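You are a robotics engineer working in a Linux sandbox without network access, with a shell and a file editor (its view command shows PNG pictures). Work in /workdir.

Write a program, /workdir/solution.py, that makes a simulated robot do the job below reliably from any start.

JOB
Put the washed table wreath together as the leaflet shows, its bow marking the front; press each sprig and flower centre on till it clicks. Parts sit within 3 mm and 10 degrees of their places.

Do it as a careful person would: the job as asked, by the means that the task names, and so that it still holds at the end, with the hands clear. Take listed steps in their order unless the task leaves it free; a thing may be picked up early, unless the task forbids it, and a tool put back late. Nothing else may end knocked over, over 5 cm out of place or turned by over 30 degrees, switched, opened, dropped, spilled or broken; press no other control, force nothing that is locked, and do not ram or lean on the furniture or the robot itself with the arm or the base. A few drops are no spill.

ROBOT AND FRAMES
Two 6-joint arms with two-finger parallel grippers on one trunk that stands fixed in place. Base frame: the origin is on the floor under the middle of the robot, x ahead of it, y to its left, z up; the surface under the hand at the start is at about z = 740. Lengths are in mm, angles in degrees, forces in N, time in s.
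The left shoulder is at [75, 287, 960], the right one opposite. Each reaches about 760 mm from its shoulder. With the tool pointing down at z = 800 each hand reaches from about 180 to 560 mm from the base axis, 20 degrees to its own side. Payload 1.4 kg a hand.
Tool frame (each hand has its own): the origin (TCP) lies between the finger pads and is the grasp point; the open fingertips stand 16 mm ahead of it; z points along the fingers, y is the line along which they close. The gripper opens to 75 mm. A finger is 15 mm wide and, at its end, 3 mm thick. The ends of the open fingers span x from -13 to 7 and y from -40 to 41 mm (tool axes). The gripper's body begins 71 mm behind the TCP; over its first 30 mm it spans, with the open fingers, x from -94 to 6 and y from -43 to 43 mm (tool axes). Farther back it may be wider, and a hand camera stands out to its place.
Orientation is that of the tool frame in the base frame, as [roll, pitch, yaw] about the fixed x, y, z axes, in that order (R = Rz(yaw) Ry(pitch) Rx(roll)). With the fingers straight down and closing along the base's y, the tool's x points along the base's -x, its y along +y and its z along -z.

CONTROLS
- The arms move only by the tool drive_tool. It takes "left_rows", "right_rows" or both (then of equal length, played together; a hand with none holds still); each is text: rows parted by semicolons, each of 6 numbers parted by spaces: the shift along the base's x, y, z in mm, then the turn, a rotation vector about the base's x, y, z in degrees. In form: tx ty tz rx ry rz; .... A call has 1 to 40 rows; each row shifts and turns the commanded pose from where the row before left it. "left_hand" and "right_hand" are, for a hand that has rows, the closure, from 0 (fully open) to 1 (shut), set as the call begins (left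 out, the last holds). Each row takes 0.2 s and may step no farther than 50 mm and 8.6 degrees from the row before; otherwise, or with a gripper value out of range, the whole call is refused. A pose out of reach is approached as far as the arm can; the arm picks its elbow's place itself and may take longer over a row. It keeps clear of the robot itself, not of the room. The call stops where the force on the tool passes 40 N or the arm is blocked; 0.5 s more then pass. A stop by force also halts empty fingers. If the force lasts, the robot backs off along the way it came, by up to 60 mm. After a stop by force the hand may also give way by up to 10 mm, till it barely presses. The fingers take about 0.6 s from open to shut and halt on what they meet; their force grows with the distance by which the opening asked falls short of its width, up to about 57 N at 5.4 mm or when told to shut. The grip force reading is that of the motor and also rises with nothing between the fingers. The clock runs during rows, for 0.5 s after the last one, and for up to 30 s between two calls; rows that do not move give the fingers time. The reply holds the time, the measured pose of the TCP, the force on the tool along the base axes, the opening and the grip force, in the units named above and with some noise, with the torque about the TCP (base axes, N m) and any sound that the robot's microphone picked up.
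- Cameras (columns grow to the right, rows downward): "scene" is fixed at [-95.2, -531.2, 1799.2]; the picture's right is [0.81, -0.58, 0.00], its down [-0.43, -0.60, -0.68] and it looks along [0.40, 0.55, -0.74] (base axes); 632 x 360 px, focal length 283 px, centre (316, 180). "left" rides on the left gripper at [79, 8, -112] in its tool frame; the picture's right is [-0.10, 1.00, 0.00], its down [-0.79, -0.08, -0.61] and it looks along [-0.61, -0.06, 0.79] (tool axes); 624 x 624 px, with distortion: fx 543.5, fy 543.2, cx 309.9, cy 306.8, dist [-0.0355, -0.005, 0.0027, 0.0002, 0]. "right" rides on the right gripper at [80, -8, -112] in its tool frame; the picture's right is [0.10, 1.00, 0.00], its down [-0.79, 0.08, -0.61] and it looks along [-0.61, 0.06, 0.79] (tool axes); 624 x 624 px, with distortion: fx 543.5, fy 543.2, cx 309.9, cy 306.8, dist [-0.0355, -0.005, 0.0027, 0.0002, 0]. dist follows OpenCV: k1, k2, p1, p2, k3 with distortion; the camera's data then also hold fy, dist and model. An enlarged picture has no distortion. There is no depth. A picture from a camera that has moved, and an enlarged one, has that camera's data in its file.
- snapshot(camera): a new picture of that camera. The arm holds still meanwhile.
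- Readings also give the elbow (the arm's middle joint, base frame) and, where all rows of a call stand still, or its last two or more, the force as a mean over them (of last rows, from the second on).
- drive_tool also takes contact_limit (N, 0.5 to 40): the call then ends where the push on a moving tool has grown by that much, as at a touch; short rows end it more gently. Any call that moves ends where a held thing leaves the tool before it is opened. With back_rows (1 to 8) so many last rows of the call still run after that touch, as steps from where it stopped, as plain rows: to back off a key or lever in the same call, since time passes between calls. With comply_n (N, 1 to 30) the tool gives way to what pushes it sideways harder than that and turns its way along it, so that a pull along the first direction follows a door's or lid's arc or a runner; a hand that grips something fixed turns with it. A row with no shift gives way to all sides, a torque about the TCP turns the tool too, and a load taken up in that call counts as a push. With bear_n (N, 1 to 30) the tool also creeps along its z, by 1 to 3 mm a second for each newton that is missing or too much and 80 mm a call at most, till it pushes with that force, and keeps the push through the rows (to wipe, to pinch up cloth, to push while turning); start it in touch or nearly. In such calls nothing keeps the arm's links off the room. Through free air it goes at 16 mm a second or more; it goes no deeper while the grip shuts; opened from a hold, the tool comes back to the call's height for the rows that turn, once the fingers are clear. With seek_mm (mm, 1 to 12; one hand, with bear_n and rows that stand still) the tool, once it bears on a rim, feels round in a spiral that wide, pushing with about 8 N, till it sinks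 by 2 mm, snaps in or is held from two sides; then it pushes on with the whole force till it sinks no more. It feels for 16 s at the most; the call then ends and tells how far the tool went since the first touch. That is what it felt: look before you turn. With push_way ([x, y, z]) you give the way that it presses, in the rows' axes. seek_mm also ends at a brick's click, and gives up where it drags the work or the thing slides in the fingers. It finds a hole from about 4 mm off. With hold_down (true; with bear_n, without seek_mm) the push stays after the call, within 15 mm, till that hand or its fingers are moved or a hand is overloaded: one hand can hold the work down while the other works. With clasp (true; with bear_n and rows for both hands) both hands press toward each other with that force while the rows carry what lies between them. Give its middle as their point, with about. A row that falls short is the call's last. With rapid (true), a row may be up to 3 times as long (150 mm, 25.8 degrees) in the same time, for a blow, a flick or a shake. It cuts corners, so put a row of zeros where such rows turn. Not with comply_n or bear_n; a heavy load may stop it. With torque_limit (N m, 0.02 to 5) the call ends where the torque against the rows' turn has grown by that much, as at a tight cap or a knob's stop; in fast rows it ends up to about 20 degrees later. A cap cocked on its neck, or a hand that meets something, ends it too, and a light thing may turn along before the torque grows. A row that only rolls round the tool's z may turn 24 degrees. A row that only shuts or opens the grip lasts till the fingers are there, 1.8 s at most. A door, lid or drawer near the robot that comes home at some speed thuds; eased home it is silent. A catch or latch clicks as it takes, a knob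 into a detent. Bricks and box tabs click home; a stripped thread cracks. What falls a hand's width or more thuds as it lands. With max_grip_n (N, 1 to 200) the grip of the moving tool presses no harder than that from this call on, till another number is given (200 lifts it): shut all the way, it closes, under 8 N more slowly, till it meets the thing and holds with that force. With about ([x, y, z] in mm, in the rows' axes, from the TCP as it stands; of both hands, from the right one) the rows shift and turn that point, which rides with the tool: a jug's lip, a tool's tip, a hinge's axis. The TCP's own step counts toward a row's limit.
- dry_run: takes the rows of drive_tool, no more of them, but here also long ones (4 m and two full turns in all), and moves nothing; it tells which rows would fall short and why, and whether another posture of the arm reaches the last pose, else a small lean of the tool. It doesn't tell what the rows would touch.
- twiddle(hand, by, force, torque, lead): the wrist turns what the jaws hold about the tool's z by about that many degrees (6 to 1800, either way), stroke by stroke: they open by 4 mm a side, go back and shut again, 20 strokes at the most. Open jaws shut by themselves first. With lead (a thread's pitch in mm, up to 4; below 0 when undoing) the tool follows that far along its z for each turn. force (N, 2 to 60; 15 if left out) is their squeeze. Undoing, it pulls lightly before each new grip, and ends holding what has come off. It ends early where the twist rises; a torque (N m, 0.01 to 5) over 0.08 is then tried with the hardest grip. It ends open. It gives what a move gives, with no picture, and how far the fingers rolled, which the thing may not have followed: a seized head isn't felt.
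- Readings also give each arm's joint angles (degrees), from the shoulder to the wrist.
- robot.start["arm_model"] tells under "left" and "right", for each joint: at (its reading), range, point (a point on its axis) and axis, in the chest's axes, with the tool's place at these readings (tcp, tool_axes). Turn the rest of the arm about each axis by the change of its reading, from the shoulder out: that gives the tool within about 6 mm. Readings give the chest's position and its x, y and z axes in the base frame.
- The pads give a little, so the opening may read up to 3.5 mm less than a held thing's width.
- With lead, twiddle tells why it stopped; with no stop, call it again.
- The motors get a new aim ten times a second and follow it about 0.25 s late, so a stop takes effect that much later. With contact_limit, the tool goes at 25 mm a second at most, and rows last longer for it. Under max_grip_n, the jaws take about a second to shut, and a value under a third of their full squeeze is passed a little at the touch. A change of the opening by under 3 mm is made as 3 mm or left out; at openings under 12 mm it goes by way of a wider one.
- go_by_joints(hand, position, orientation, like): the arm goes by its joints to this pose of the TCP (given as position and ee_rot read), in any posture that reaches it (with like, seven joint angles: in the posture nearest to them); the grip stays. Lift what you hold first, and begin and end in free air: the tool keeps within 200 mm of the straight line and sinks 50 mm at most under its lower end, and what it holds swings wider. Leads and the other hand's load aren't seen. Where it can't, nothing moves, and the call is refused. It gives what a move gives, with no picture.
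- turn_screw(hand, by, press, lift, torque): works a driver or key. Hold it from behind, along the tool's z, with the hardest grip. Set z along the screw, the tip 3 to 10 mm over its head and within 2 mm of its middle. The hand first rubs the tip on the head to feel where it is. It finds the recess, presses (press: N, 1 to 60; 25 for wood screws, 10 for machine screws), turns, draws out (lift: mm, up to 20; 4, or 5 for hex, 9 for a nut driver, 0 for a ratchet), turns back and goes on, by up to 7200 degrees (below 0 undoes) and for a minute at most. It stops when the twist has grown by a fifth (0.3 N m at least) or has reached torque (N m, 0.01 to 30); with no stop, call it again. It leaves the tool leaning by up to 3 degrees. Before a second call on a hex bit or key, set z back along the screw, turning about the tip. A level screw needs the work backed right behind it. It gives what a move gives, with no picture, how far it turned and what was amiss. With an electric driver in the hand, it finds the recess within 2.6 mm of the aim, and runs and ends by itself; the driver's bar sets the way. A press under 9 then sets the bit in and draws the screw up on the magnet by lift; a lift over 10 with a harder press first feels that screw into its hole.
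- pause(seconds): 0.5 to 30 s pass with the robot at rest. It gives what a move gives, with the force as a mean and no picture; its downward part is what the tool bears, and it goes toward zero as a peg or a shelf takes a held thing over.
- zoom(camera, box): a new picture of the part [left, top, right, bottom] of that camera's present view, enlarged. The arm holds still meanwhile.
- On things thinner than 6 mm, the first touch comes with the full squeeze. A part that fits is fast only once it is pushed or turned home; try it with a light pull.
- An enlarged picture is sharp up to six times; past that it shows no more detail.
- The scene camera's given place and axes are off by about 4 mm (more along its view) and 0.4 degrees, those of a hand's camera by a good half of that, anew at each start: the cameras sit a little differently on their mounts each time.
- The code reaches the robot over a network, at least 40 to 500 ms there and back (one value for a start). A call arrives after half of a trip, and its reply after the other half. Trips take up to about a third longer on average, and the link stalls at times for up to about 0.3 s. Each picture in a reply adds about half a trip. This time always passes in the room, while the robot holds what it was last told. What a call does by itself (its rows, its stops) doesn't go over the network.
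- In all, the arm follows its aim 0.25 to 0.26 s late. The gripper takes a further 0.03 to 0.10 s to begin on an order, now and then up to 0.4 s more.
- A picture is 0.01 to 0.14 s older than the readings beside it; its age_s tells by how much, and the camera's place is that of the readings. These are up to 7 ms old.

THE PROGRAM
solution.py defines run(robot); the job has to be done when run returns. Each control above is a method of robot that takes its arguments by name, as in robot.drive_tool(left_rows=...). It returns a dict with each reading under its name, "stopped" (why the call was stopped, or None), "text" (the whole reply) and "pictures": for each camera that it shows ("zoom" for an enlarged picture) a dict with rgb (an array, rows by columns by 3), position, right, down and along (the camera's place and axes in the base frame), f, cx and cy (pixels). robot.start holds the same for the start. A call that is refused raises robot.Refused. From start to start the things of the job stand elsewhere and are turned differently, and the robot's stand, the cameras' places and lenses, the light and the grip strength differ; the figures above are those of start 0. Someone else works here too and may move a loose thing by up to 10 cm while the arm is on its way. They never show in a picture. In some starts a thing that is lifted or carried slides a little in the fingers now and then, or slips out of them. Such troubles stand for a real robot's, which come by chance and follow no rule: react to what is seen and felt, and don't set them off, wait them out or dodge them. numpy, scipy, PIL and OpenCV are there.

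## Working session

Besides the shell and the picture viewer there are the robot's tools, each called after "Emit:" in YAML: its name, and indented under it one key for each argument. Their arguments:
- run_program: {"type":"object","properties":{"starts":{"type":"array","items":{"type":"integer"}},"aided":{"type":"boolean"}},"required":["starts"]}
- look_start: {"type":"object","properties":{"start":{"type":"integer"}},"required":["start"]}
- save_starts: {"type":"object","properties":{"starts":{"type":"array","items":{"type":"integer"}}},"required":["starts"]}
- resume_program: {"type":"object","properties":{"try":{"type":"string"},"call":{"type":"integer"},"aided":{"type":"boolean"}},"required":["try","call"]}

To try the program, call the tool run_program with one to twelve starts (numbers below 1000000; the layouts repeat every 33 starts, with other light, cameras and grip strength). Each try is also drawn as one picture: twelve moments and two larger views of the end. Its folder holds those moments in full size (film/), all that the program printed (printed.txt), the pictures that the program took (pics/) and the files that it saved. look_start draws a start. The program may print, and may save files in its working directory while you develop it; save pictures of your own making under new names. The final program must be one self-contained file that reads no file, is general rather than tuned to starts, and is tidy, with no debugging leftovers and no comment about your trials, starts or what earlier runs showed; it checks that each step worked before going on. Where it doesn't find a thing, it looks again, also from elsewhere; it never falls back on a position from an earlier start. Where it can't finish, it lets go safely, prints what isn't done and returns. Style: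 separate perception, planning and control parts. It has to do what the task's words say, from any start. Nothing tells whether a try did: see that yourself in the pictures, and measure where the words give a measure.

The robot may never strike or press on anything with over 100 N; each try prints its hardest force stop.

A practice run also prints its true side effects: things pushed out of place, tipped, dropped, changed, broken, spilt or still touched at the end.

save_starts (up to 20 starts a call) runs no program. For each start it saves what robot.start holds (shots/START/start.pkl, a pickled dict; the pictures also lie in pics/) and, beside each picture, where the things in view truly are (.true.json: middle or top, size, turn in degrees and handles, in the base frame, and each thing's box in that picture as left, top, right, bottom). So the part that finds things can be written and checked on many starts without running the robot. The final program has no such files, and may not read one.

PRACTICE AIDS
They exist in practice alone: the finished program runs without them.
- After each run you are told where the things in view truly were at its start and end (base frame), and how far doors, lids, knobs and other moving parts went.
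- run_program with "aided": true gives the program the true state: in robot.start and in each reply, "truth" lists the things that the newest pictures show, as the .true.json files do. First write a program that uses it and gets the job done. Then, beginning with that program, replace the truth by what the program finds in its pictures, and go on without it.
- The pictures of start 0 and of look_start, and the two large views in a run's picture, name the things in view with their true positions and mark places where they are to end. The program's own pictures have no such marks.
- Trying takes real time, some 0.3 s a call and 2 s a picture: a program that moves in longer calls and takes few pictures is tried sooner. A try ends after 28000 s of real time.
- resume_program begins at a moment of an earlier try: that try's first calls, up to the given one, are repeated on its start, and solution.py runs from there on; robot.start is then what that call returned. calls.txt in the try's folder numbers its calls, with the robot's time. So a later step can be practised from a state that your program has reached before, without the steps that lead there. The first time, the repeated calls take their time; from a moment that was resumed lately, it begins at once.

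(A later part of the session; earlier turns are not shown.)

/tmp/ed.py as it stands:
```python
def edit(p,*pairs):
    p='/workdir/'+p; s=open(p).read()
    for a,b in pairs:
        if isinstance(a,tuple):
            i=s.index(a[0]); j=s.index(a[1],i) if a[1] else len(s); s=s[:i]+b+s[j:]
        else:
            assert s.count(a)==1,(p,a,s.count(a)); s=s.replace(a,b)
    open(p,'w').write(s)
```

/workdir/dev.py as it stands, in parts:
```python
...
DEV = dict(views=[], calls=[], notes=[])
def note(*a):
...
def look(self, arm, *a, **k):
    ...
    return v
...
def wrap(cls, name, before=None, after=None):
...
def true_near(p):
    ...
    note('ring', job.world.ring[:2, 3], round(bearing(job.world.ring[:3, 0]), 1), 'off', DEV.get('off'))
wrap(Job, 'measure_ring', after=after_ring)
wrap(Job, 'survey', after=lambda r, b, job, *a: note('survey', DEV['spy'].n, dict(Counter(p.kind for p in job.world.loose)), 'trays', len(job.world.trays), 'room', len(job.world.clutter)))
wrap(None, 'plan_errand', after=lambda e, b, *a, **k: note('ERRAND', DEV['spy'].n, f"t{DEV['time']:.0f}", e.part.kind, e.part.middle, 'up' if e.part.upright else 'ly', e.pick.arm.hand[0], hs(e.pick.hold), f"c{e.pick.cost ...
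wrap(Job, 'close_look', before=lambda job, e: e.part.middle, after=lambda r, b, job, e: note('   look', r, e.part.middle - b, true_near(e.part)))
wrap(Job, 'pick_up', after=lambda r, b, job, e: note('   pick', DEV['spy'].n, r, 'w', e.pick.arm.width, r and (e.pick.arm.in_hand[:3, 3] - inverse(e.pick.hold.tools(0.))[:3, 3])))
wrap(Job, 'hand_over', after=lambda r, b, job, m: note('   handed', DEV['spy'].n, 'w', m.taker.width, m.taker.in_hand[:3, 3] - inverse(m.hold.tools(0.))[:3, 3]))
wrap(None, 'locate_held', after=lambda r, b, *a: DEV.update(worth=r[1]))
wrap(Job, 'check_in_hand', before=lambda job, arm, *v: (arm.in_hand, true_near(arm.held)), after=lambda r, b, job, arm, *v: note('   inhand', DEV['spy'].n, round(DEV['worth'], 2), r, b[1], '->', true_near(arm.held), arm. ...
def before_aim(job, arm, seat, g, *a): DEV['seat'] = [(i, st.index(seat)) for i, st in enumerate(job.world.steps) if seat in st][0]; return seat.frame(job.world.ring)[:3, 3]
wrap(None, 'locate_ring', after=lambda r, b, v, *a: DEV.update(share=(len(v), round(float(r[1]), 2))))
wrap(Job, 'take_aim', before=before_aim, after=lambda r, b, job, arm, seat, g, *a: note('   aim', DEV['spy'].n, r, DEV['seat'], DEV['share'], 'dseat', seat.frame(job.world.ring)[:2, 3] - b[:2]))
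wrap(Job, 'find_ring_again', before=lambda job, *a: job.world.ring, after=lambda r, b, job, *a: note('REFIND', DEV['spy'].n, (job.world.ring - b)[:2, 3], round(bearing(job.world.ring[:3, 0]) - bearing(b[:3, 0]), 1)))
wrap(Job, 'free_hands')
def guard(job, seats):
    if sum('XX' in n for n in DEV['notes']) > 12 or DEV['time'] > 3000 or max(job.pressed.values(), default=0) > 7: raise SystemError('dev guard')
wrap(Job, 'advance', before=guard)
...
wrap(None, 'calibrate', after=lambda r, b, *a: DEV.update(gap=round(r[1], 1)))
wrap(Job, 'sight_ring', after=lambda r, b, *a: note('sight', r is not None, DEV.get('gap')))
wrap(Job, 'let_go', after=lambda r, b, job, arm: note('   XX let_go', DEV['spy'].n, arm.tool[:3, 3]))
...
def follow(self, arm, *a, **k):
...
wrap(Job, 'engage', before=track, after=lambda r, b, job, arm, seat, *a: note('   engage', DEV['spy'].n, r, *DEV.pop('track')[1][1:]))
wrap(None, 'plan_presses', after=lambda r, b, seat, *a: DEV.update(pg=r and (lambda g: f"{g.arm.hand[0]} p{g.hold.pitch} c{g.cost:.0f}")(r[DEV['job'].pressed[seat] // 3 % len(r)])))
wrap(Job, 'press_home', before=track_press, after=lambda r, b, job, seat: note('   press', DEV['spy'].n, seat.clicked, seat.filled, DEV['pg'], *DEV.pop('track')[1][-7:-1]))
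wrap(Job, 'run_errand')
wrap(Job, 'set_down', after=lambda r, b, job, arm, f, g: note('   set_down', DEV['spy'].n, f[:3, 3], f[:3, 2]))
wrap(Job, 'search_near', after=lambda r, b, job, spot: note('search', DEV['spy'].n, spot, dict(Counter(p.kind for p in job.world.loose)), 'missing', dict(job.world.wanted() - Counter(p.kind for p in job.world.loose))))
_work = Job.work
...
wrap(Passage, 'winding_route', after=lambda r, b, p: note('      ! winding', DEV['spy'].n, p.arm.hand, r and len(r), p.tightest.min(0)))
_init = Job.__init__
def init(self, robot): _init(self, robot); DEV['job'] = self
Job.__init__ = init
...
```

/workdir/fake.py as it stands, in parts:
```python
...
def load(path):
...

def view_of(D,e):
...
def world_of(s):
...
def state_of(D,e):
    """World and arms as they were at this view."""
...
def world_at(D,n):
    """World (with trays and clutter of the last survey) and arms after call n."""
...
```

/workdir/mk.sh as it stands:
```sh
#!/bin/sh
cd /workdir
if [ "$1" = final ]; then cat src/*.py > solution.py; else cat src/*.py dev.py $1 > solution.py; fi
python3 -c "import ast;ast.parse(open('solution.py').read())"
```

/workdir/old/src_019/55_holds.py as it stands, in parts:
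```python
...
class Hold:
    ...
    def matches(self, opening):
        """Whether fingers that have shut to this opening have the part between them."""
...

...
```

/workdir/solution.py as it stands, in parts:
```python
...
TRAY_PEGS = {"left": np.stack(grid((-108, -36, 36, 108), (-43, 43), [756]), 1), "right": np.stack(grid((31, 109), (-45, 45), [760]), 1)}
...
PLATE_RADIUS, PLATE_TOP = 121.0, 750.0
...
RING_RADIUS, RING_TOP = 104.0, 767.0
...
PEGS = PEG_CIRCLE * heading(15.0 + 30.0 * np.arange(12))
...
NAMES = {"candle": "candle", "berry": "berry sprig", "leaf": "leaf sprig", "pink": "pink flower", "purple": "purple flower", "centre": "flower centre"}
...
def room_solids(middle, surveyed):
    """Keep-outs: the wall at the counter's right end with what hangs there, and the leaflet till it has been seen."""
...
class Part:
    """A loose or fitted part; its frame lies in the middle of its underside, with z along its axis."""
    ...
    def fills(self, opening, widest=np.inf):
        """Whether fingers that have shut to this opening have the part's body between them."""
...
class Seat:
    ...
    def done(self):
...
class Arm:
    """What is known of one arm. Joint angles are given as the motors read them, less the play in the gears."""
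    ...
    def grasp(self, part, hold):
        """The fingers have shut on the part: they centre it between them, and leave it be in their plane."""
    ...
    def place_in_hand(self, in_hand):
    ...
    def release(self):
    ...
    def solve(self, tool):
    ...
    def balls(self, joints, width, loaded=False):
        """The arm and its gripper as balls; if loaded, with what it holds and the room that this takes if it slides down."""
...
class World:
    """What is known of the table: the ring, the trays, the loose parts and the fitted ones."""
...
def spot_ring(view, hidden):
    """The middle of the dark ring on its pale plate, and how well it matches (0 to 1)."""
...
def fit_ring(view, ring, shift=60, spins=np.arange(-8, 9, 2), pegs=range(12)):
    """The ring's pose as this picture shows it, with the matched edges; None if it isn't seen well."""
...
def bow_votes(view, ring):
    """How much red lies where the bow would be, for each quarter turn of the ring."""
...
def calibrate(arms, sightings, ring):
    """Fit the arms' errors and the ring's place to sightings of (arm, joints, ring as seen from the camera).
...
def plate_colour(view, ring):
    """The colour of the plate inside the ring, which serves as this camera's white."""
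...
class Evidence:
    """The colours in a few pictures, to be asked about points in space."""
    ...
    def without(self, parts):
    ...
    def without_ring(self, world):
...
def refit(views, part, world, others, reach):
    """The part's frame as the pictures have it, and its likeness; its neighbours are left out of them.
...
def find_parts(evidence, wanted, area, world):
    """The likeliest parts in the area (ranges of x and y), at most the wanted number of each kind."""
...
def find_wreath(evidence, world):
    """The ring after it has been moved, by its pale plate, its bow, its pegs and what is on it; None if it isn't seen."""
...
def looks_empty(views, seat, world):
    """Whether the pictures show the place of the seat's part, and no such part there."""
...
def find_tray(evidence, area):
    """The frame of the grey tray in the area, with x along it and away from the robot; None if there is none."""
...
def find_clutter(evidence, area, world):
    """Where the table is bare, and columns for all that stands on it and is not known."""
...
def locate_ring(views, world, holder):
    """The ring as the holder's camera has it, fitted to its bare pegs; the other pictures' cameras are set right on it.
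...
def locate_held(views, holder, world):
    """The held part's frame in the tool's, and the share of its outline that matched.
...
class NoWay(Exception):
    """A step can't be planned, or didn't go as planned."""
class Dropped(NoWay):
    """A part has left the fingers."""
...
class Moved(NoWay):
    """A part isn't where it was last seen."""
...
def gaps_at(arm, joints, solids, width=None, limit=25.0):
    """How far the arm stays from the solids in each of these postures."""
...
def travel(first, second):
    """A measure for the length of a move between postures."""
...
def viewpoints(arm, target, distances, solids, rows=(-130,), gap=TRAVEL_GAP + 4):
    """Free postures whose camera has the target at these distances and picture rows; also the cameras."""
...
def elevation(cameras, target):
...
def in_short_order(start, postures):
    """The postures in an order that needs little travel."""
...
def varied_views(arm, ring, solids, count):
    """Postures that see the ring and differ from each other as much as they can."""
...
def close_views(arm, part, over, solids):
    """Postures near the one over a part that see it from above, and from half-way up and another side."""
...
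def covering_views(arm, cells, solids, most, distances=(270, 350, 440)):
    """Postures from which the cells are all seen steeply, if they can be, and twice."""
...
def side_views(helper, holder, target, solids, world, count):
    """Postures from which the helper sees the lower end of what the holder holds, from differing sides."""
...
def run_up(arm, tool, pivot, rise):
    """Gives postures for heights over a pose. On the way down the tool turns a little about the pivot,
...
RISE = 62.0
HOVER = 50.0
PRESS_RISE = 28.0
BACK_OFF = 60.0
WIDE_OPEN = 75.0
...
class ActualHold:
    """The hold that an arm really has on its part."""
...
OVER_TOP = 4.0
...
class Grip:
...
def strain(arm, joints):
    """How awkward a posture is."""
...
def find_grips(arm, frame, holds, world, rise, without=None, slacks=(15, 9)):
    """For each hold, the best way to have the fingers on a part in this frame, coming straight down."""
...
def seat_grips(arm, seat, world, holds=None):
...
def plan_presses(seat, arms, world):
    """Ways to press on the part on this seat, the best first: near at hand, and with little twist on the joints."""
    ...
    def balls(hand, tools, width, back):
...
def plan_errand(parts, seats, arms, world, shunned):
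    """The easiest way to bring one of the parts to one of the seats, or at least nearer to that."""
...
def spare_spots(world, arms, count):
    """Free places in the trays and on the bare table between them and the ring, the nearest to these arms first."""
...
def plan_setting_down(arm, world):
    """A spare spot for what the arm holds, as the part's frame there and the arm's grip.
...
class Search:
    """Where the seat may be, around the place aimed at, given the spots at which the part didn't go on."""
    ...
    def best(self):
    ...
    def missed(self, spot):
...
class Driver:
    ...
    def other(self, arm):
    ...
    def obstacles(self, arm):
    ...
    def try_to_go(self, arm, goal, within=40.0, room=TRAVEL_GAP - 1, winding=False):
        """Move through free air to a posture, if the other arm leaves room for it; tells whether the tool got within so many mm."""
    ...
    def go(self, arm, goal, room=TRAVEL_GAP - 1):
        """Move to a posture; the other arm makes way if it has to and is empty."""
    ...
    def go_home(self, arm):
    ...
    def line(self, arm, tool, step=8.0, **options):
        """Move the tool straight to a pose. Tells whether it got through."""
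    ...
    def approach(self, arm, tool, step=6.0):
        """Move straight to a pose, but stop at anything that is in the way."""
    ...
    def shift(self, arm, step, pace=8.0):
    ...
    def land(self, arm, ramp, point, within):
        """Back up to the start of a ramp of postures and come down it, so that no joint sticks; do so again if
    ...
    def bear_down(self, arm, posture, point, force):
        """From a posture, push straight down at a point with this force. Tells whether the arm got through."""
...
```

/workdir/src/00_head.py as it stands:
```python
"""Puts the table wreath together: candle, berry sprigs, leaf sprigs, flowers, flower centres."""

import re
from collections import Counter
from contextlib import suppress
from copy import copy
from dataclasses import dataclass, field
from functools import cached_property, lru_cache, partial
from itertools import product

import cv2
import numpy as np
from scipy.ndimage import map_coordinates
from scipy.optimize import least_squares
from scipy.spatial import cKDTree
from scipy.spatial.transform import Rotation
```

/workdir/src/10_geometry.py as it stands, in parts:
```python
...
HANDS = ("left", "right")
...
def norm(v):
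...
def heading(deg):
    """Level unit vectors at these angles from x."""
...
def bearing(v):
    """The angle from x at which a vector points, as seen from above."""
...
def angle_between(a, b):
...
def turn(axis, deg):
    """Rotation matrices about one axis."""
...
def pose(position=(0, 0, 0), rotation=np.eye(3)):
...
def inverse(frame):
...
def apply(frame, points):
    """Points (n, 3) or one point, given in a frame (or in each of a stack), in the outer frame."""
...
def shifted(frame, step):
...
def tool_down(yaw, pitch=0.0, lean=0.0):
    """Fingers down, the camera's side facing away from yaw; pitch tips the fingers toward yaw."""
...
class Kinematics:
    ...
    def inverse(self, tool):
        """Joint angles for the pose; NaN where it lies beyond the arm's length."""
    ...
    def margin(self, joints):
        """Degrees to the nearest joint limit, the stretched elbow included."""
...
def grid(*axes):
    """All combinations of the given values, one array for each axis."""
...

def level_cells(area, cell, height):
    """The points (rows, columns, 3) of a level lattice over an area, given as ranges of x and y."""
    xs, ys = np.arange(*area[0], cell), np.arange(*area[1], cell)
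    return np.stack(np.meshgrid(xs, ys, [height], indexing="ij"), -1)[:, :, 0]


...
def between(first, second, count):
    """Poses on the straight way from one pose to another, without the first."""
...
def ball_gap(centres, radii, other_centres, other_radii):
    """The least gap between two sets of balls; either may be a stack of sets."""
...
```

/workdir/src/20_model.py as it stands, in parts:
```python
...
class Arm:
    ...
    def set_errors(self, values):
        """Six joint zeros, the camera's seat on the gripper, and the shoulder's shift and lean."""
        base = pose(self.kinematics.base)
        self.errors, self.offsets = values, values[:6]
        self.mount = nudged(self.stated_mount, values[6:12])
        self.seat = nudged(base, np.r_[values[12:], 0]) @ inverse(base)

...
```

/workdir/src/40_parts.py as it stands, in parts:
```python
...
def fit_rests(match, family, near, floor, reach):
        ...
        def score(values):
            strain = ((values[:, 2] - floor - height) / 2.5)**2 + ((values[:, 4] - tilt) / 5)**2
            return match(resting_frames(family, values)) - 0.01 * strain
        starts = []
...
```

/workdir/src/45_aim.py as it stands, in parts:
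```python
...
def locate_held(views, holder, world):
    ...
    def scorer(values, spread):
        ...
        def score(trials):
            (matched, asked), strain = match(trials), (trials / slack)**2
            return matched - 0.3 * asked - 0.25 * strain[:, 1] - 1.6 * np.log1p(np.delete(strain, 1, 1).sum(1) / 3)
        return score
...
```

```bash
cd /workdir && cat > src/80_job.py <<'EOF'


# ======================================================================================
# THE JOB: looking round, handling one part, and the leaflet's steps
# ======================================================================================

class Scout:
    """Takes the hands' cameras round the table, and keeps the world up to date."""

    SEARCH_AIMS = ((440, 50), (440, 200), (440, -120), (580, 50), (320, 50))

    def __init__(self, driver):
        self.driver, self.arms, self.world = driver, driver.arms, driver.world

    def pictures_from(self, arm, postures):
        """A picture from each of the postures that the arm can get to."""
        for joints in postures:
            if self.driver.try_to_go(arm, joints):
                yield self.driver.look(arm)

    def look_for_ring(self, arm, target):
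        """The ring, up to a quarter turn, if it shows near the target; a faint trace of it gets a second look."""
        for _ in range(2):
            joints, cameras = viewpoints(arm, target, (340, 400), self.driver.obstacles(arm), rows=(-110,), gap=40)
            if not len(joints):
                break
            self.driver.go(arm, joints[np.argmin(travel(joints, arm.home) - elevation(cameras, target))])
            view = self.driver.look(arm)
            middle, score = spot_ring(view)
            ring = fit_ring(view, pose(middle), 30, range(0, 90, 3)) if score > 0.4 else None
            if ring is not None:
                return pose(apply(ring, RING_TOP * Z) * [1, 1, 0], turn(Z, bearing(ring[:3, 0])))
            if score < 0.3:
                break
            target = middle + RING_TOP * Z
        return None

    def find_ring(self):
        """Look round with both hands till the ring shows."""
        for aim, arm in product(self.SEARCH_AIMS, self.arms):
            ring = self.look_for_ring(arm, np.r_[aim, RING_TOP])
            self.driver.go_home(arm)
            if ring is not None:
                return ring
        raise NoWay("the ring wasn't found")

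    def sight_ring(self, ring):
        """See the ring from many sides: that gives its place, its bow, and what is off in each arm.
        Gives None if the sightings don't agree."""
        sightings, votes, gap = [], np.zeros(4), np.inf
        for arm in self.arms:
            whites, postures = [], varied_views(arm, ring, self.driver.obstacles(arm), 7)
            for view in self.pictures_from(arm, in_short_order(arm.joints, postures)):
                seen = fit_ring(view, ring)
                if seen is None:
                    seen = fit_ring(view, ring, 100, range(-12, 13, 3))
                if seen is not None:
                    sightings.append((arm, view.joints, inverse(view.pose) @ seen))
                    votes += bow_votes(view, seen)
                    whites.append(plate_colour(view, seen))
                    ring, gap = calibrate(self.arms, sightings, ring)
            self.driver.go_home(arm)
            if len(whites) < 4:
                return None
            arm.white = np.median(whites, 0)
        return ring @ pose(rotation=turn(Z, 90 * votes.argmax())) if gap < 12 else None

    def measure_ring(self):
        world = self.world
        for _ in range(3):
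            ring = self.find_ring()
            world.middle = ring[:3, 3]
            world.room = room_solids(world.middle, False)
            world.ring = self.sight_ring(ring)
            if world.ring is not None:
                return
        raise NoWay("the ring couldn't be measured")

    def look_over(self, arm, area, most):
        """At most so many pictures that cover the area."""
        cells = level_cells(area, 25.0, 755.0).reshape(-1, 3)
        self.driver.go_home(self.driver.other(arm))
        return list(self.pictures_from(arm, covering_views(arm, cells, self.driver.obstacles(arm), most)))

    def survey(self):
        """Look over the table on both sides of the ring: the trays, the parts, and what else stands there."""
        world, (x, y, _) = self.world, self.world.middle
        views, trays, pegs = [], [], []
        for arm, (low, high) in zip(self.arms, ((y + 130, y + 580), (y - 580, y - 130))):
            own = self.look_over(arm, ((x - 190, x + 290), (low + 15, high - 30)), 8)
            tray = find_tray(Evidence(own), ((x - 200, x + 400), (low, high)))
            views += own
            if tray is not None:
                trays.append(tray)
                pegs.extend(apply(tray, TRAY_PEGS[arm.hand]))
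        evidence, area = Evidence(views), ((x - 200, x + 400), (y - 580, y + 580))
        world.trays, world.tray_pegs, world.loose = trays, pegs, []
        world.loose = find_parts(evidence.without_ring(world), world.wanted(), area, world)
        world.bare, world.clutter = find_clutter(evidence, area, world)
        world.room, world.surveyed = room_solids(world.middle, True), True

    def search_near(self, spot):
        """Find the parts round a spot anew."""
        world, area = self.world, square_round(spot, 150)
        arm = min(self.arms, key=lambda each: norm(each.kinematics.base - spot))
        evidence = Evidence(self.look_over(arm, area, 4))
        world.loose = [part for part in world.loose if np.abs(part.middle - spot)[:2].max() > 140]
        wanted = world.wanted() - Counter(part.kind for part in world.loose)
        world.loose += find_parts(evidence.without_ring(world).without(world.loose), wanted, area, world)

    def find_ring_again(self, tolerance=0.0):
        """Look for the ring round its last place, which is kept if no peg seems farther from it than the tolerance."""
        world, spot = self.world, self.world.ring[:3, 3]
        arm = min(self.arms, key=lambda each: (bool(each.held), norm((each.kinematics.base - spot)[:2])))
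        ring = find_wreath(Evidence(self.look_over(arm, square_round(spot, 130), 4)), world)
        if ring is None:
            raise NoWay("the ring wasn't found again")
        if norm(apply(ring - world.ring, PEGS)).max() > tolerance:
            world.ring = ring
        world.clutter = [column for column in world.clutter
                         if norm(((column.low + column.high) / 2 - ring[:3, 3])[:2]) > PLATE_RADIUS + 10]

    def confirm(self, arm, seat):
        """Look whether the seat's part is on it; tells whether all is as it was thought to be."""
        if not looks_empty([self.driver.look(arm)], seat, self.world):
            return True
        self.driver.grip(arm, WIDE_OPEN)
        self.find_ring_again()
        spot = Part(seat.kind, seat.frame(self.world.ring))
        views = list(self.pictures_from(arm, close_views(arm, spot, arm.joints, self.driver.obstacles(arm))))
        if looks_empty(views, seat, self.world):
            seat.filled = seat.clicked = False
            raise Dropped(spot)
        return False

    def close_look(self, part, grip):
        """Look at the part from above and from just over it; tells whether it still lies as was planned for."""
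        arm, views = grip.arm, []
        over = arm.solve(shifted(grip.tool(part.frame), RISE * Z))
        postures = close_views(arm, part, over, self.world.solids())
        for joints in (postures if part.family == "sprig" else postures[1:]) + [over]:
            self.driver.go(arm, joints)
            views.append(self.driver.look(arm))
        part.views = part.views + views[:-2]
        frame, worth = refit(views[-2:], part, self.world, self.world.loose, 9.0)
        if worth < 0.5:
            raise Moved(part)
        before, part.frame = copy(part), frame
        part.views = views[-2:] + (part.views if norm(part.middle - before.middle) < 22 else [])
        return norm(part.middle - before.middle) < 8 and angle_between(part.axis, before.axis) < 20

    def check_in_hand(self, arm, views, exactly):
        """Measure how the part sits in the fingers; tells whether that is about as was thought."""
        in_hand, worth = locate_held(views, arm, self.world)
        ends = np.array([0 * Z, arm.held.length * Z])
        steady = norm(apply(in_hand, ends) - apply(arm.in_hand, ends)).max() < 9
        if worth > 0.3 and (exactly or not steady):
            arm.place_in_hand(in_hand)
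        return steady or worth <= 0.3

    def take_aim(self, arm, seat, grip, least_share):
        """Hold the part over its seat and measure both; tells whether both were about where they should be.
        The ring is, if at least this share of its pegs' outline matches."""
        driver, helper, world = self.driver, self.driver.other(arm), self.world
        tool, mouth = grip.tool(seat.frame(world.ring)), seat.spot + seat.depth * Z
        driver.go(arm, arm.solve(shifted(tool, (seat.depth + HOVER) * Z)))
        views, target = [driver.look(arm)], apply(world.ring, mouth)
        solids = world.solids() + arm.solids(width=WIDE_OPEN) + arm.solids(arm.solve(tool))
        for joints in side_views(helper, arm, target, solids, world, 2):
            if driver.try_to_go(helper, joints):
                views.append(driver.look(helper, (target + arm.held.frame[:3, 3]) / 2, 200))
        driver.try_to_go(helper, helper.home, winding=True)
        ring, share = locate_ring(views, world, arm)
        if share < least_share:
            self.find_ring_again(4.0)
            return False
        level = pose(rotation=turn(Z, bearing(ring[:3, 0])))
        world.ring = shifted(level, (apply(ring, mouth) - apply(level, seat.spot)) * [1, 1, 0])
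        return self.check_in_hand(arm, views, True)


class Handler:
    """Picks, passes, sets down, fits and presses one part at a time."""

    def __init__(self, driver, scout):
        self.driver, self.arms, self.world, self.scout = driver, driver.arms, driver.world, scout
        self.presses = Counter()

    def withdraw(self, arm, opening, step):
        """Open the fingers a little, move them away, and open them fully."""
        self.driver.grip(arm, opening)
        self.driver.shift(arm, step)
        self.driver.grip(arm, WIDE_OPEN)

    def pick_up(self, arm, part, hold):
        """Take the part and lift it; tells whether it is in the fingers."""
        driver, grips = self.driver, find_grips(arm, part.frame, [hold], self.world, RISE, part)
        if not grips:
            return False
        tool, opening = grips[0].tool(part.frame), grips[0].opening
        over, ramp = arm.solve(shifted(tool, RISE * Z)), run_up(arm, tool, tool[:3, 3], 8.0)
        if np.abs(over - arm.joints).max() > 12:
            driver.go(arm, over)
        driver.line(arm, shifted(tool, (RISE - 8) * Z), opening=opening)
        if driver.approach(arm, shifted(tool, 8 * Z)) and driver.land(arm, ramp(8, 0, 6), 0 * Z, (6, 6, 3.8)):
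            driver.grip(arm, 0)
            if part.fills(arm.width, hold.width):
                self.world.loose.remove(part)
                arm.grasp(part, hold)
                driver.shift(arm, RISE * Z)
                return True
        part.views = []
        self.withdraw(arm, opening, RISE * Z)
        return False

    def hand_over(self, meeting):
        """Pass a part on; the giver lets go only once the taker's fingers have shut on it."""
        giver, taker, hold, driver = meeting.giver, meeting.taker, meeting.hold, self.driver
        back, part, opening = pose(-BACK_OFF * Z), giver.held, hold.width + 18
        driver.go(giver, meeting.joints)
        driver.go(taker, taker.solve(part.frame @ hold.tools(meeting.spin) @ back), room=0.0)
        self.scout.check_in_hand(giver, [driver.look(arm) for arm in self.arms], False)
        tool = part.frame @ hold.tools(meeting.spin)
        way = taker.solve(between(tool @ back, tool, 6))
        gaps = ball_gap(*taker.balls(way, opening), *giver.balls(giver.joints, giver.width))
        if taker.margin(way).min() < 0 or gaps.min() < -2:
            raise NoWay(f"a {NAMES[part.kind]} has slid too far to be passed to the other hand")
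        driver.line(taker, tool @ back, opening=opening)
        if driver.approach(taker, tool):
            driver.grip(taker, 0)
            if part.fills(taker.width, hold.width) and giver.held:
                taker.grasp(giver.release(), hold)
        if giver.held:
            self.withdraw(taker, hold.width + 16, -BACK_OFF * taker.tool[:3, 2])
            raise NoWay(f"a {NAMES[part.kind]} couldn't be passed to the other hand")
        self.withdraw(giver, giver.hold.width + 16, -BACK_OFF * giver.tool[:3, 2])

    def set_down(self, arm, frame, grip):
        driver, tool = self.driver, grip.tool(frame)
        driver.go(arm, arm.solve(shifted(tool, RISE * Z)))
        driver.approach(arm, shifted(tool, -1.5 * Z), 5.0)
        self.world.loose.append(Part(arm.release().kind, frame))
        self.withdraw(arm, grip.opening, RISE * Z)

    def let_go(self, arm):
        """Open the fingers just over a spare spot, whatever they hold and however they hold it."""
        spots = np.array(spare_spots(self.world, [arm], 12)).reshape(-1, 1, 3)
        tools = pose(spots + (RISE + 60) * Z, tool_down(*grid(np.arange(-90, 91, 30), (0, 20))))
        joints = arm.solve(tools).reshape(-1, 6)
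        joints = joints[arm.margin(joints) > 3]
        try:
            if len(joints):
                self.driver.go(arm, joints[np.argmin(strain(arm, joints) - gaps_at(arm, joints, self.world.solids()))])
                self.driver.approach(arm, shifted(arm.tool, -(RISE + 25) * Z))
        finally:
            arm.release()
            self.withdraw(arm, WIDE_OPEN, RISE * Z)

    def free_hands(self):
        """Raise the hands, set down what they hold, and open them."""
        for arm in self.arms:
            if arm.tool[2, 3] < 870:
                self.driver.shift(arm, min(RISE, 880 - arm.tool[2, 3]) * Z)
        for arm in self.arms:
            if arm.held:
                with suppress(NoWay):
                    self.set_down(arm, *plan_setting_down(arm, self.world))
            if arm.held or 4 < arm.width < WIDE_OPEN - 8:
                self.let_go(arm)
            elif arm.width <= 4:
                self.driver.grip(arm, WIDE_OPEN)

    def engage(self, arm, seat, tool):
        """Lower the part onto its seat, trying spots round the aim; tells whether it slid all the way on."""
        driver, search, inset = self.driver, Search(1.3, 1.5), 5.0
        entered = shifted(tool, (seat.depth - inset) * Z)
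        mouth = apply(entered, arm.in_hand[:3, 3])

        def offset():
            return arm.held.frame[:3, 3] - mouth
        if not driver.approach(arm, shifted(entered, 14 * Z)):
            return False
        for _ in range(6):
            aim = search.best()
            ramp = run_up(arm, shifted(entered, aim), mouth + aim, 14.0)
            if not driver.land(arm, ramp(14, inset + 2, 6), arm.in_hand[:3, 3], (0.9, 0.9, np.inf)):
                return False
            search.missed(offset())
            driver.follow(arm, ramp(inset + 2, 0, 5)[1:])
            if offset()[2] < inset / 2:
                driver.line(arm, shifted(arm.tool, (inset - seat.depth - offset()[2]) * Z), 2.5)
                if offset()[2] < inset - seat.depth + 3.8:
                    return True
                driver.shift(arm, (seat.depth + 2) * Z, 4.0)
        return False

    def fit_on(self, arm, seat):
        """Put the held part on its seat, let go of it, and see that it is there."""
        for least_share in (0.27, 0.27, 0.18, 0.18, 0.12):
            grips = seat_grips(arm, seat, self.world, [ActualHold(arm)])
            if not grips:
                raise NoWay(f"a {NAMES[seat.kind]} can't be fitted as it is held")
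            if self.scout.take_aim(arm, seat, grips[0], least_share):
                self.driver.clicked = False
                if self.engage(arm, seat, seat.frame(self.world.ring) @ ActualHold(arm).tools(grips[0].spin)):
                    arm.release()
                    self.withdraw(arm, grips[0].opening, (seat.depth + HOVER) * Z)
                    seat.filled, seat.clicked = True, seat.clicks and self.driver.clicked
                    self.scout.confirm(arm, seat)
                    return
                self.driver.shift(arm, (seat.spot[2] + seat.depth + HOVER - arm.held.frame[2, 3]) * Z)
        raise NoWay(f"a {NAMES[seat.kind]} didn't go on")

    def press(self, arm, tool, tip):
        """Set the fingertips (tool frame) on a part's top, and press harder and harder till it clicks or they slide."""
        driver, top = self.driver, apply(tool, tip) - OVER_TOP * Z
        ramp = run_up(arm, tool, top, 12.0)
        if driver.approach(arm, shifted(tool, 12 * Z)) and driver.land(arm, ramp(12, 2, 6), tip, (1.5, 1.5, np.inf)):
            driver.follow(arm, ramp(2, -OVER_TOP, 4)[1:])
            posture = driver.servos[arm].goal
            for force in (2, 16, 21, 26, 30):
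                through, astray = driver.bear_down(arm, posture, top, force), apply(arm.tool, tip) - top
                if driver.clicked or not through or norm(astray[:2]) > 7 or -astray[2] > 6.5 + force / 4:
                    break
            driver.bear_down(arm, posture, top, 0)
        driver.line(arm, shifted(tool, PRESS_RISE * Z))

    def press_home(self, seat):
        """Press a part on with the shut fingertips, and listen for its click.
        A part jams if it is pressed off its middle, so further presses aim a little nearer and farther."""
        driver, grips = self.driver, plan_presses(seat, self.arms, self.world)
        if not grips:
            raise NoWay(f"no way found to press a {NAMES[seat.kind]} home")
        grip, farther = grips[self.presses[seat] // 3 % len(grips)], (0, -4, 4)[self.presses[seat] % 3]
        self.presses[seat] += 1
        arm, tool = grip.arm, grip.tool(seat.frame(self.world.ring))
        tool = shifted(tool, farther * heading(bearing(tool[:3, 3] - arm.kinematics.base)))
        driver.go_home(driver.other(arm))
        driver.grip(arm, 0)
        driver.go(arm, arm.solve(shifted(tool, PRESS_RISE * Z)))
        if self.scout.confirm(arm, seat):
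            driver.clicked = False
            self.press(arm, tool, np.insert(grip.hold.point, 1, 0))
            driver.grip(arm, WIDE_OPEN)
            seat.clicked = driver.clicked

    def run_errand(self, errand):
        part, pick, arm = errand.part, errand.pick, errand.put.arm
        if not self.scout.close_look(part, pick) or not self.pick_up(pick.arm, part, pick.hold):
            return
        for meeting in errand.meetings:
            self.hand_over(meeting)
        if errand.seat:
            self.fit_on(arm, errand.seat)
        else:
            grips = find_grips(arm, errand.spot, [ActualHold(arm)], self.world, RISE, slacks=(12,))
            self.set_down(arm, *((errand.spot, grips[0]) if grips else plan_setting_down(arm, self.world)))


class Job:
    """Goes through the leaflet's steps in their order, and takes stock after every setback."""

    def __init__(self, robot):
        self.arms = [Arm(robot.start, hand) for hand in HANDS]
        self.world = World()
        self.driver = Driver(robot, self.arms, self.world)
        self.scout = Scout(self.driver)
        self.handler = Handler(self.driver, self.scout)
        self.shunned = []

    def advance(self, seats):
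        """Do the next thing toward finishing these seats."""
        unpressed = [seat for seat in seats if seat.filled]
        parts = [part for part in self.world.loose if any(seat.kind == part.kind for seat in seats)]
        if unpressed:
            self.handler.press_home(unpressed[0])
        elif parts:
            errand = plan_errand(parts, seats, self.arms, self.world, self.shunned)
            self.shunned.append((errand.part, errand.pick.arm.hand, errand.pick.hold))
            self.handler.run_errand(errand)
        else:
            raise NoWay(f"a {NAMES[seats[0].kind]} wasn't found")

    def take_stock(self, trouble):
        """After a setback: empty the hands, and look again at what may have changed."""
        self.handler.free_hands()
        if isinstance(trouble, Moved) or not self.world.complete:
            with suppress(NoWay):
                self.scout.find_ring_again(8.0)
        if isinstance(trouble, Dropped):
            self.scout.search_near(trouble.part.middle)
        if isinstance(trouble, Moved) or not self.world.complete:
            self.scout.survey()

    def work(self):
        for arm in self.arms:
            self.driver.go_home(arm)
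        self.scout.measure_ring()
        self.scout.survey()
        trouble = None
        for step in self.world.steps:
            for _ in range(8 * len(step) + 12):
                seats = [seat for seat in step if not seat.done]
                try:
                    if trouble:
                        self.take_stock(trouble)
                        trouble = None
                    if seats:
                        self.advance(seats)
                except NoWay as setback:
                    trouble = setback
            if not all(seat.done for seat in step):
                raise trouble or NoWay("a step couldn't be finished")

    def finish(self):
        """Leave both hands empty and clear, and tell what isn't done."""
        with suppress(NoWay):
            self.handler.free_hands()
        for arm in self.arms:
            with suppress(NoWay):
                self.driver.go_home(arm)
        lacking = Counter((seat.kind, seat.filled) for seat in self.world.seats if not seat.done)
        for (kind, filled), count in lacking.items():
            print(f"Not done: {count} x {NAMES[kind]} not {'pressed home' if filled else 'fitted'}.")


def run(robot):
    job = Job(robot)
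    try:
        job.work()
    except Exception as trouble:
        print(f"Stopped: {trouble}.")
    job.finish()
EOF
python3 - <<'EOF'
exec(open('/tmp/ed.py').read())
edit('src/10_geometry.py', ('def level_cells(', '''def square_round(spot, half):
    return (spot[0] - half, spot[0] + half), (spot[1] - half, spot[1] + half)


def level_cells('''))
edit('src/00_head.py', ('import Rotation\n', 'import Rotation\n'))
s=open('/workdir/dev.py').read()
import re
for n in ('measure_ring','survey','close_look','check_in_hand','take_aim','find_ring_again','confirm','sight_ring','search_near'): s=s.replace(f"wrap(Job, '{n}'", f"wrap(Scout, '{n}'")
for n in ('pick_up','hand_over','free_hands','let_go','engage','press_home','run_errand','set_down'): s=s.replace(f"wrap(Job, '{n}'", f"wrap(Handler, '{n}'")
s=s.replace("before=lambda job, e: e.part.middle, after=lambda r, b, job, e: note('   look', r, e.part.middle - b, true_near(e.part)))","before=lambda job, p, g: p.middle, after=lambda r, b, job, p, g: note('   look', r, p.middle - b, true_near(p)))")
s=s.replace("after=lambda r, b, job, e: note('   pick', DEV['spy'].n, r, 'w', e.pick.arm.width, r and (e.pick.arm.in_hand[:3, 3] - inverse(e.pick.hold.tools(0.))[:3, 3])))","after=lambda r, b, job, arm, p, h: note('   pick', DEV['spy'].n, r, 'w', arm.width, r and (arm.in_hand[:3, 3] - inverse(h.tools(0.))[:3, 3])))")
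s=s.replace("job.pressed.values()","job.handler.presses.values()").replace("DEV['job'].pressed[seat]","DEV['job'].handler.presses[seat]")
open('/workdir/dev.py','w').write(s)
EOF
awk 'length>120{print FILENAME": "FNR": "length}' src/*.py; sh mk.sh final; python3 - <<'EOF'
import ast,re,collections,builtins
s=open('/workdir/solution.py').read(); t=ast.parse(s)
names=collections.Counter()
for n in ast.walk(t):
    if isinstance(n,ast.Name) and isinstance(n.ctx,ast.Load): names[n.id]+=1
    if isinstance(n,ast.Attribute) and isinstance(n.ctx,ast.Load): names[n.attr]+=1
defs=[]
for n in ast.walk(t):
    if isinstance(n,(ast.FunctionDef,ast.ClassDef)): defs.append(n.name)
    if isinstance(n,ast.Name) and isinstance(n.ctx,ast.Store): defs.append(n.id)
    if isinstance(n,ast.Attribute) and isinstance(n.ctx,ast.Store): defs.append(n.attr)
    if isinstance(n,ast.alias): defs.append(n.asname or n.name)
    if isinstance(n,ast.arg): defs.append(n.arg)
print('unused',sorted({d for d in defs if not names[d] and not d.startswith('_')}))
# per-function unused locals/args and undefined globals
import symtable
top=symtable.symtable(s,'s','exec'); G={x.get_name() for x in top.get_symbols() if x.is_assigned() or x.is_imported() or x.is_namespace()}
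def walk(tb,path):
    for x in tb.get_symbols():
        if x.is_global() and x.is_referenced() and x.get_name() not in G and not hasattr(builtins,x.get_name()): print('undefined',path,x.get_name())
        if tb.get_type()=='function' and x.is_local() and x.get_name() in G: print('shadow',path,x.get_name())
    for c in tb.get_children(): walk(c,path+'.'+c.get_name())
walk(top,'')
for f in ast.walk(t):
    if isinstance(f,ast.FunctionDef):
        st={n.id for n in ast.walk(f) if isinstance(n,ast.Name) and isinstance(n.ctx,ast.Store)}|{a.arg for a in f.args.args}
        ld={n.id for n in ast.walk(f) if isinstance(n,ast.Name) and isinstance(n.ctx,ast.Load)}
        u=st-ld-{'_','self'}
        if u: print('unused local',f.name,u)
print(len(s.splitlines()))
EOF
sed -n 12,26p solution.py
```

```text
unused ['errors', 'run']
shadow .tool_down pitch
shadow .tool_down lean
shadow .Kinematics.chain pitch
shadow .Kinematics.inverse pitch
shadow .level_cells height
shadow .hoops height
shadow .peg_cylinders index
shadow .cylinder_points cylinder
shadow .finger_corners width
shadow .finger_corners side
shadow .gripper_balls width
shadow .gripper_balls side
shadow .Arm.grasp hold
shadow .Arm.bend pitch
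shadow .Arm.link_balls pitch
shadow .Arm.balls width
shadow .Arm.solids width
shadow .Arm.solids side
shadow .World.fixtures cylinder
shadow .gripper_mask width
shadow .gripper_mask side
shadow .match_pegs cost
shadow .label_colours name
shadow .Evidence.mask index
shadow .Evidence.mask name
shadow .Evidence.count index
shadow .Evidence.without_ring index
shadow .resting_frames family
shadow .climb lean
shadow .SprigMatch.__init__ name
shadow .SprigMatch.neck index
shadow .fit_rests family
shadow .fit_rests height
shadow .fit_rests.score strain
shadow .guess_parts family
shadow .rectangle side
shadow .find_clutter height
shadow .HeldSight.__init__ side
shadow .HeldSight.__init__ name
shadow .HeldSight.probes index
shadow .locate_held.scorer.score strain
shadow .gaps_at width
shadow .Passage.winding_route side
shadow .Passage.shortened index
shadow .Passage.shortened.genexpr index
shadow .tip_holds width
shadow .tip_holds holds
shadow .tip_holds cost
shadow .tip_holds pitch
shadow .tip_holds height
shadow .tightness cost
shadow .find_grips holds
shadow .find_grips index
shadow .find_grips width
shadow .find_grips cost
shadow .find_grips hold
shadow .seat_grips holds
shadow .plan_presses holds
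shadow .meeting_gaps hold
shadow .meeting_gaps.balls side
shadow .meeting_gaps.balls width
shadow .meeting_cost hold
shadow .plan_meeting hold
shadow .chains hold
shadow .best_of_each_height height
shadow .plan_picks holds
shadow .plan_puts family
shadow .plan_fitting cost
shadow .plan_fitting holds
shadow .onward_cost.genexpr cost
shadow .plan_staging height
shadow .plan_staging cost
shadow .plan_setting_down family
shadow .plan_setting_down height
shadow .Driver.bear_down lean
shadow .Handler.pick_up hold
shadow .Handler.hand_over hold
2668
import numpy as np
from scipy.ndimage import map_coordinates
from scipy.optimize import least_squares
from scipy.spatial import cKDTree
from scipy.spatial.transform import Rotation

# ======================================================================================
# GEOMETRY (mm and degrees; a pose is a 4 x 4 matrix, and most helpers take stacks)
# ======================================================================================

X, Y, Z = np.eye(3)
HANDS = ("left", "right")


def other_hand(hand):
```

```bash
cd /workdir && python3 - <<'EOF'
exec(open('/tmp/ed.py').read())
edit('src/40_parts.py', ('            strain = ((values','            stray = ((values'), ('- 0.01 * strain','- 0.01 * stray'))
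edit('src/45_aim.py', ('(matched, asked), strain = match','(matched, asked), stray = match'), ('0.25 * strain[:, 1] - 1.6 * np.log1p(np.delete(strain, 1, 1)','0.25 * stray[:, 1] - 1.6 * np.log1p(np.delete(stray, 1, 1)'))
edit('src/20_model.py', ('self.errors, self.offsets = values, values[:6]','self.offsets = values[:6]'))
edit('dev.py', ("_init = Job.__init__\n", "_se = Arm.set_errors\ndef set_errors(self, v): _se(self, v); self.errors = v\nArm.set_errors = set_errors\n_init = Job.__init__\n"))
EOF
sh mk.sh; cat /tmp/sv.py | head -60; cat /tmp/t12.py | head -50; sed -n 1,40p fake.py
```

```text
import sys;sys.path.insert(0,'/workdir')
from fake import *
for f in sorted(glob.glob('/workdir/runs/'+sys.argv[1]+'*/log.pkl')):
    D=load(f); name=f.split('/')[-2]; V=D['views']; k=[i for i,e in enumerate(V) if e['who']=='close_look'][0]
    sv=[e for e in V[:k] if e['who']=='survey']; W=world_at(D,V[k]['n']-1); old=[Part(*p) for p in V[k]['loose']]; W.loose=[]; x,y,_=W.middle
    t=time.time(); new=find_parts(Evidence([view_of(D,e) for e in sv]).without_ring(W),W.wanted(),((x-200,x+400),(y-580,y+580)),W); out=[]; E=[]
    for p in new:
        if p.family!='sprig': continue
        T=true_of(D,sv,p.middle-D['off']); o=min(old,key=lambda q:norm(q.middle-p.middle)); d=p.middle-D['off']-T['centre']; E.append(norm(d[:2]))
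        if p.upright!=(T['tilt']<45) or o.upright!=(T['tilt']<45) or angle_between(p.axis,o.axis)>25 or norm(d[:2])>9: out.append((p.kind,'true',T['tilt'],'new',p.upright,'old',o.upright,round(angle_between(p.axis,o.axis)),d))
    print(name,len(new),round(time.time()-t),round(np.mean(E),1),*out,flush=True)
exec(open('/workdir/fake.py').read())
def hs(h): return f"h{h.height:.0f}p{h.pitch}a{h.point[1]:.0f}" + (f"L{h.lean}" if h.lean else "")
for s in map(int,sys.argv[1:]):
    W,arms=world_of(s)
    if s==33: print([a.tool_at(a.home+30*np.array([-1.0,0,0,0,0,0])*a.kinematics.signs*np.sign(-a.kinematics.base[1]))[:3,3] for a in arms])
    out=[]
    for st in W.steps:
        for _ in range(9):
            seats=[x for x in st if not x.filled]
            if not seats: break
            t0=time.time()
            try: e=plan_errand([p for p in W.loose if any(x.kind==p.kind for x in seats)],seats,arms,W,[])
            except NoWay as x: out.append(str(x)); break
            dt=time.time()-t0; J=e.pick.arm.solve(e.part.frame@e.pick.hold.tools(e.pick.spin))
            if not e.seat or e.pick.cost>6 or dt>6 or J[2]<38: out.append(f"\n   {e.part.kind}{e.part.middle} {e.pick.arm.hand[0]} {hs(e.pick.hold)} c{e.pick.cost:.0f} elb{J[2]:.0f} m{len(e.meetings)} {'' if e.seat else e.spot[:3,3]} t{dt:.0f}")
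            if e.seat: e.seat.filled=True; W.loose.remove(e.part)
            else: e.part.frame=e.spot
    print(s,*out)
"""Offline helpers."""
import pickle,glob,time,sys
for f in sorted(glob.glob('/workdir/src/*.py')): exec(compile(open(f).read(),f,'exec'))
np.set_printoptions(precision=1,suppress=True,linewidth=200)
def load(path):
    path=path if path.endswith('pkl') else glob.glob('/workdir/runs/'+path+'*/log.pkl')[0]
    D=pickle.load(open(path,'rb')); arms=D['arms']={h:Arm(D['start'],h) for h in HANDS}
    for h in HANDS: arms[h].set_errors(D['cal'][h]); arms[h].white=D['white'][h]
    D.setdefault('off',0); return D

def view_of(D,e):
    p=dict(e['pic']); p['rgb']=cv2.imdecode(p['rgb'],1); v=View(p); a=D['arms'][e['hand']]
    v.arm,v.joints=a,e['joints']; v.tool=a.tool_at(v.joints); v.pose=v.tool@a.mount; v.hidden=gripper_mask(v,v.tool,e['arms'][e['hand']]['width']); return v
def tile(ims,cols,w=620,out='/tmp/m1.png'):
    ims=[cv2.resize(np.ascontiguousarray(i),(w,int(w*ims[0].shape[0]/ims[0].shape[1])),interpolation=cv2.INTER_AREA) for i in ims]
    while len(ims)%cols: ims.append(0*ims[0])
    cv2.imwrite(out,np.vstack([np.hstack(ims[i:i+cols]) for i in range(0,len(ims),cols)])[...,::-1])
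PAL=np.array([(0,0,0),(70,70,90),(150,100,50),(200,200,200),(255,240,170),(255,160,0),(255,255,0),(255,120,180),(130,60,255),(255,0,0),(0,255,255),(120,220,0),(0,90,50)],np.uint8)
def mosaic(views,level,xr,yr):
    import warnings; warnings.simplefilter('ignore'); st=[]
    for v in views:
        cells,px,flat=top_down(v,level,xr,yr,1.0)
        ok=v.inside(px)&(sample(v.hidden,px)==0); f=flat/v.arm.white*200; f[~ok]=np.nan; st.append(f)
    return np.clip(np.nan_to_num(np.nanmedian(st,0)),0,255).astype(np.uint8)
def draw_part(im,proj,p,col=(255,0,255)):
    for pts in p.outline(): cv2.polylines(im,[np.round(cv2.convexHull(proj(pts).astype(np.float32))*16).astype(np.int32)],True,col,1,cv2.LINE_AA,4)
def world_of(s):
    w=pickle.load(open('/workdir/worlds.pkl','rb'))[s]; W=World(); W.ring=w['ring']; W.trays=w['trays']; W.tray_pegs=w['pegs']; W.bare=w['bare']; W.surveyed=True
    W.middle=W.ring[:3,3]; W.room=[Solid(pose((a+b)/2),(b-a)/2) for a,b in w['room']]; W.loose=[Part(k,f) for k,f in w['loose']]
    arms=[Arm(w['start'],h) for h in HANDS]
    for a in arms: a.set_errors(w['cal'][a.hand]); a.joints=a.solve(HOME[a.hand])
    return W,arms
def state_of(D,e):
    """World and arms as they were at this view."""
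    W=World(); W.ring=e['ring']; W.loose=[Part(k,f) for k,f in e['loose']]; W.surveyed=True
    for st,fl in zip(W.steps,e['filled']):
        for s,f in zip(st,fl): s.filled=f
    holder=None
    for h,a in D['arms'].items():
        r=e['arms'][h]; a.joints,a.width,a.held=r['joints'],r['width'],None
```

```bash
cd /workdir && sed -i "s#glob.glob('/workdir/src/\*.py')#glob.glob(__import__('os').environ.get('SRC','/workdir/src')+'/*.py')#" fake.py && cat > /tmp/eq.py <<'EOF'
exec(open('/workdir/fake.py').read())
def hs(h): return f"h{h.height:.0f}p{h.pitch}a{h.point[1]:.0f}" + (f"L{h.lean}" if h.lean else "")
for s in (36,43,40):
    W,arms=world_of(s)
    for st in W.steps:
        for _ in range(9):
            seats=[x for x in st if not x.filled]
            if not seats: break
            try: e=plan_errand([p for p in W.loose if any(x.kind==p.kind for x in seats)],seats,arms,W,[])
            except NoWay as x: print('noway'); break
            print(s,e.part.kind,e.part.middle,e.pick.arm.hand,hs(e.pick.hold),round(e.pick.cost,3),e.pick.spin,e.pick.opening,[(hs(m.hold),m.spin,m.joints) for m in e.meetings],hs(e.put.hold),round(e.put.cost,3),e.seat.spot if e.seat else e.spot[:3,3])
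            if e.seat:
                e.seat.filled=True; W.loose.remove(e.part)
                if e.seat.clicks: print([(g.arm.hand,g.hold.pitch,round(g.cost,2)) for g in plan_presses(e.seat,arms,W)[:3]])
            else: e.part.frame=e.spot
D=load('023_start101'); V=D['views']; k=[i for i,e in enumerate(V) if e['who']=='close_look'][0]
for e in [e for e in V if e['who'] in('sight_ring','find_ring')][:4]:
    v=view_of(D,e); r=fit_ring(v,D['ring']); r=r[0] if isinstance(r,tuple) else r
    print(None if r is None else np.round(r[:3,3],3).tolist(), spot_ring(*[v,v.hidden][:spot_ring.__code__.co_argcount]))
sv=[e for e in V[:k] if e['who']=='survey']; W=world_at(D,V[k]['n']-1); W.loose=[]; x,y,_=W.middle
ev=Evidence([view_of(D,e) for e in sv]); area=((x-200,x+400),(y-580,y+580))
W.loose=find_parts(ev.without_ring(W),W.wanted(),area,W)
for p in W.loose: print(p.kind,np.round(p.middle,2).tolist(),p.axis)
b,c=find_clutter(ev,area,W); print(len(b),len(c), find_tray(ev,((x-200,x+400),(y+130,y+580))), find_wreath(ev,W))
aims=[i for i,e in enumerate(V) if e['who']=='take_aim']
groups=[]
for i in aims:
    if groups and groups[-1][-1]==i-1: groups[-1].append(i)
    else: groups.append([i])
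for g in groups[::3]:
    W,holder=state_of(D,V[g[-1]])[:2]; vs=[view_of(D,V[i]) for i in g]
    r,sh=locate_ring(vs,W,holder); h,w=locate_held(vs,holder,W); print(np.round(r[:3,3],3).tolist(),round(sh,3),np.round(h[:3,3],3).tolist(),round(w,3))
EOF
(SRC=/workdir/old/src_pre_tidy OMP_NUM_THREADS=1 python3 /tmp/eq.py > /tmp/eq_old.txt 2>&1 &  OMP_NUM_THREADS=1 python3 /tmp/eq.py > /tmp/eq_new.txt 2>&1; wait); wc -l /tmp/eq_old.txt /tmp/eq_new.txt; diff /tmp/eq_old.txt /tmp/eq_new.txt | cut -c1-250 | head -20; tail -n 4 /tmp/eq_new.txt
```

```text
  127 /tmp/eq_old.txt
  127 /tmp/eq_new.txt
  254 total
[512.453, 44.646, -0.137] 0.901 [24.643, -0.66, 52.14] 0.674
[511.538, 44.212, 0.508] 0.621 [3.17, -0.685, 14.928] 0.728
[511.176, 41.595, 0.012] 0.726 [6.555, -0.133, 19.974] 0.567
[512.819, 43.842, 0.036] 0.587 [4.983, -0.042, 21.593] 0.7
```

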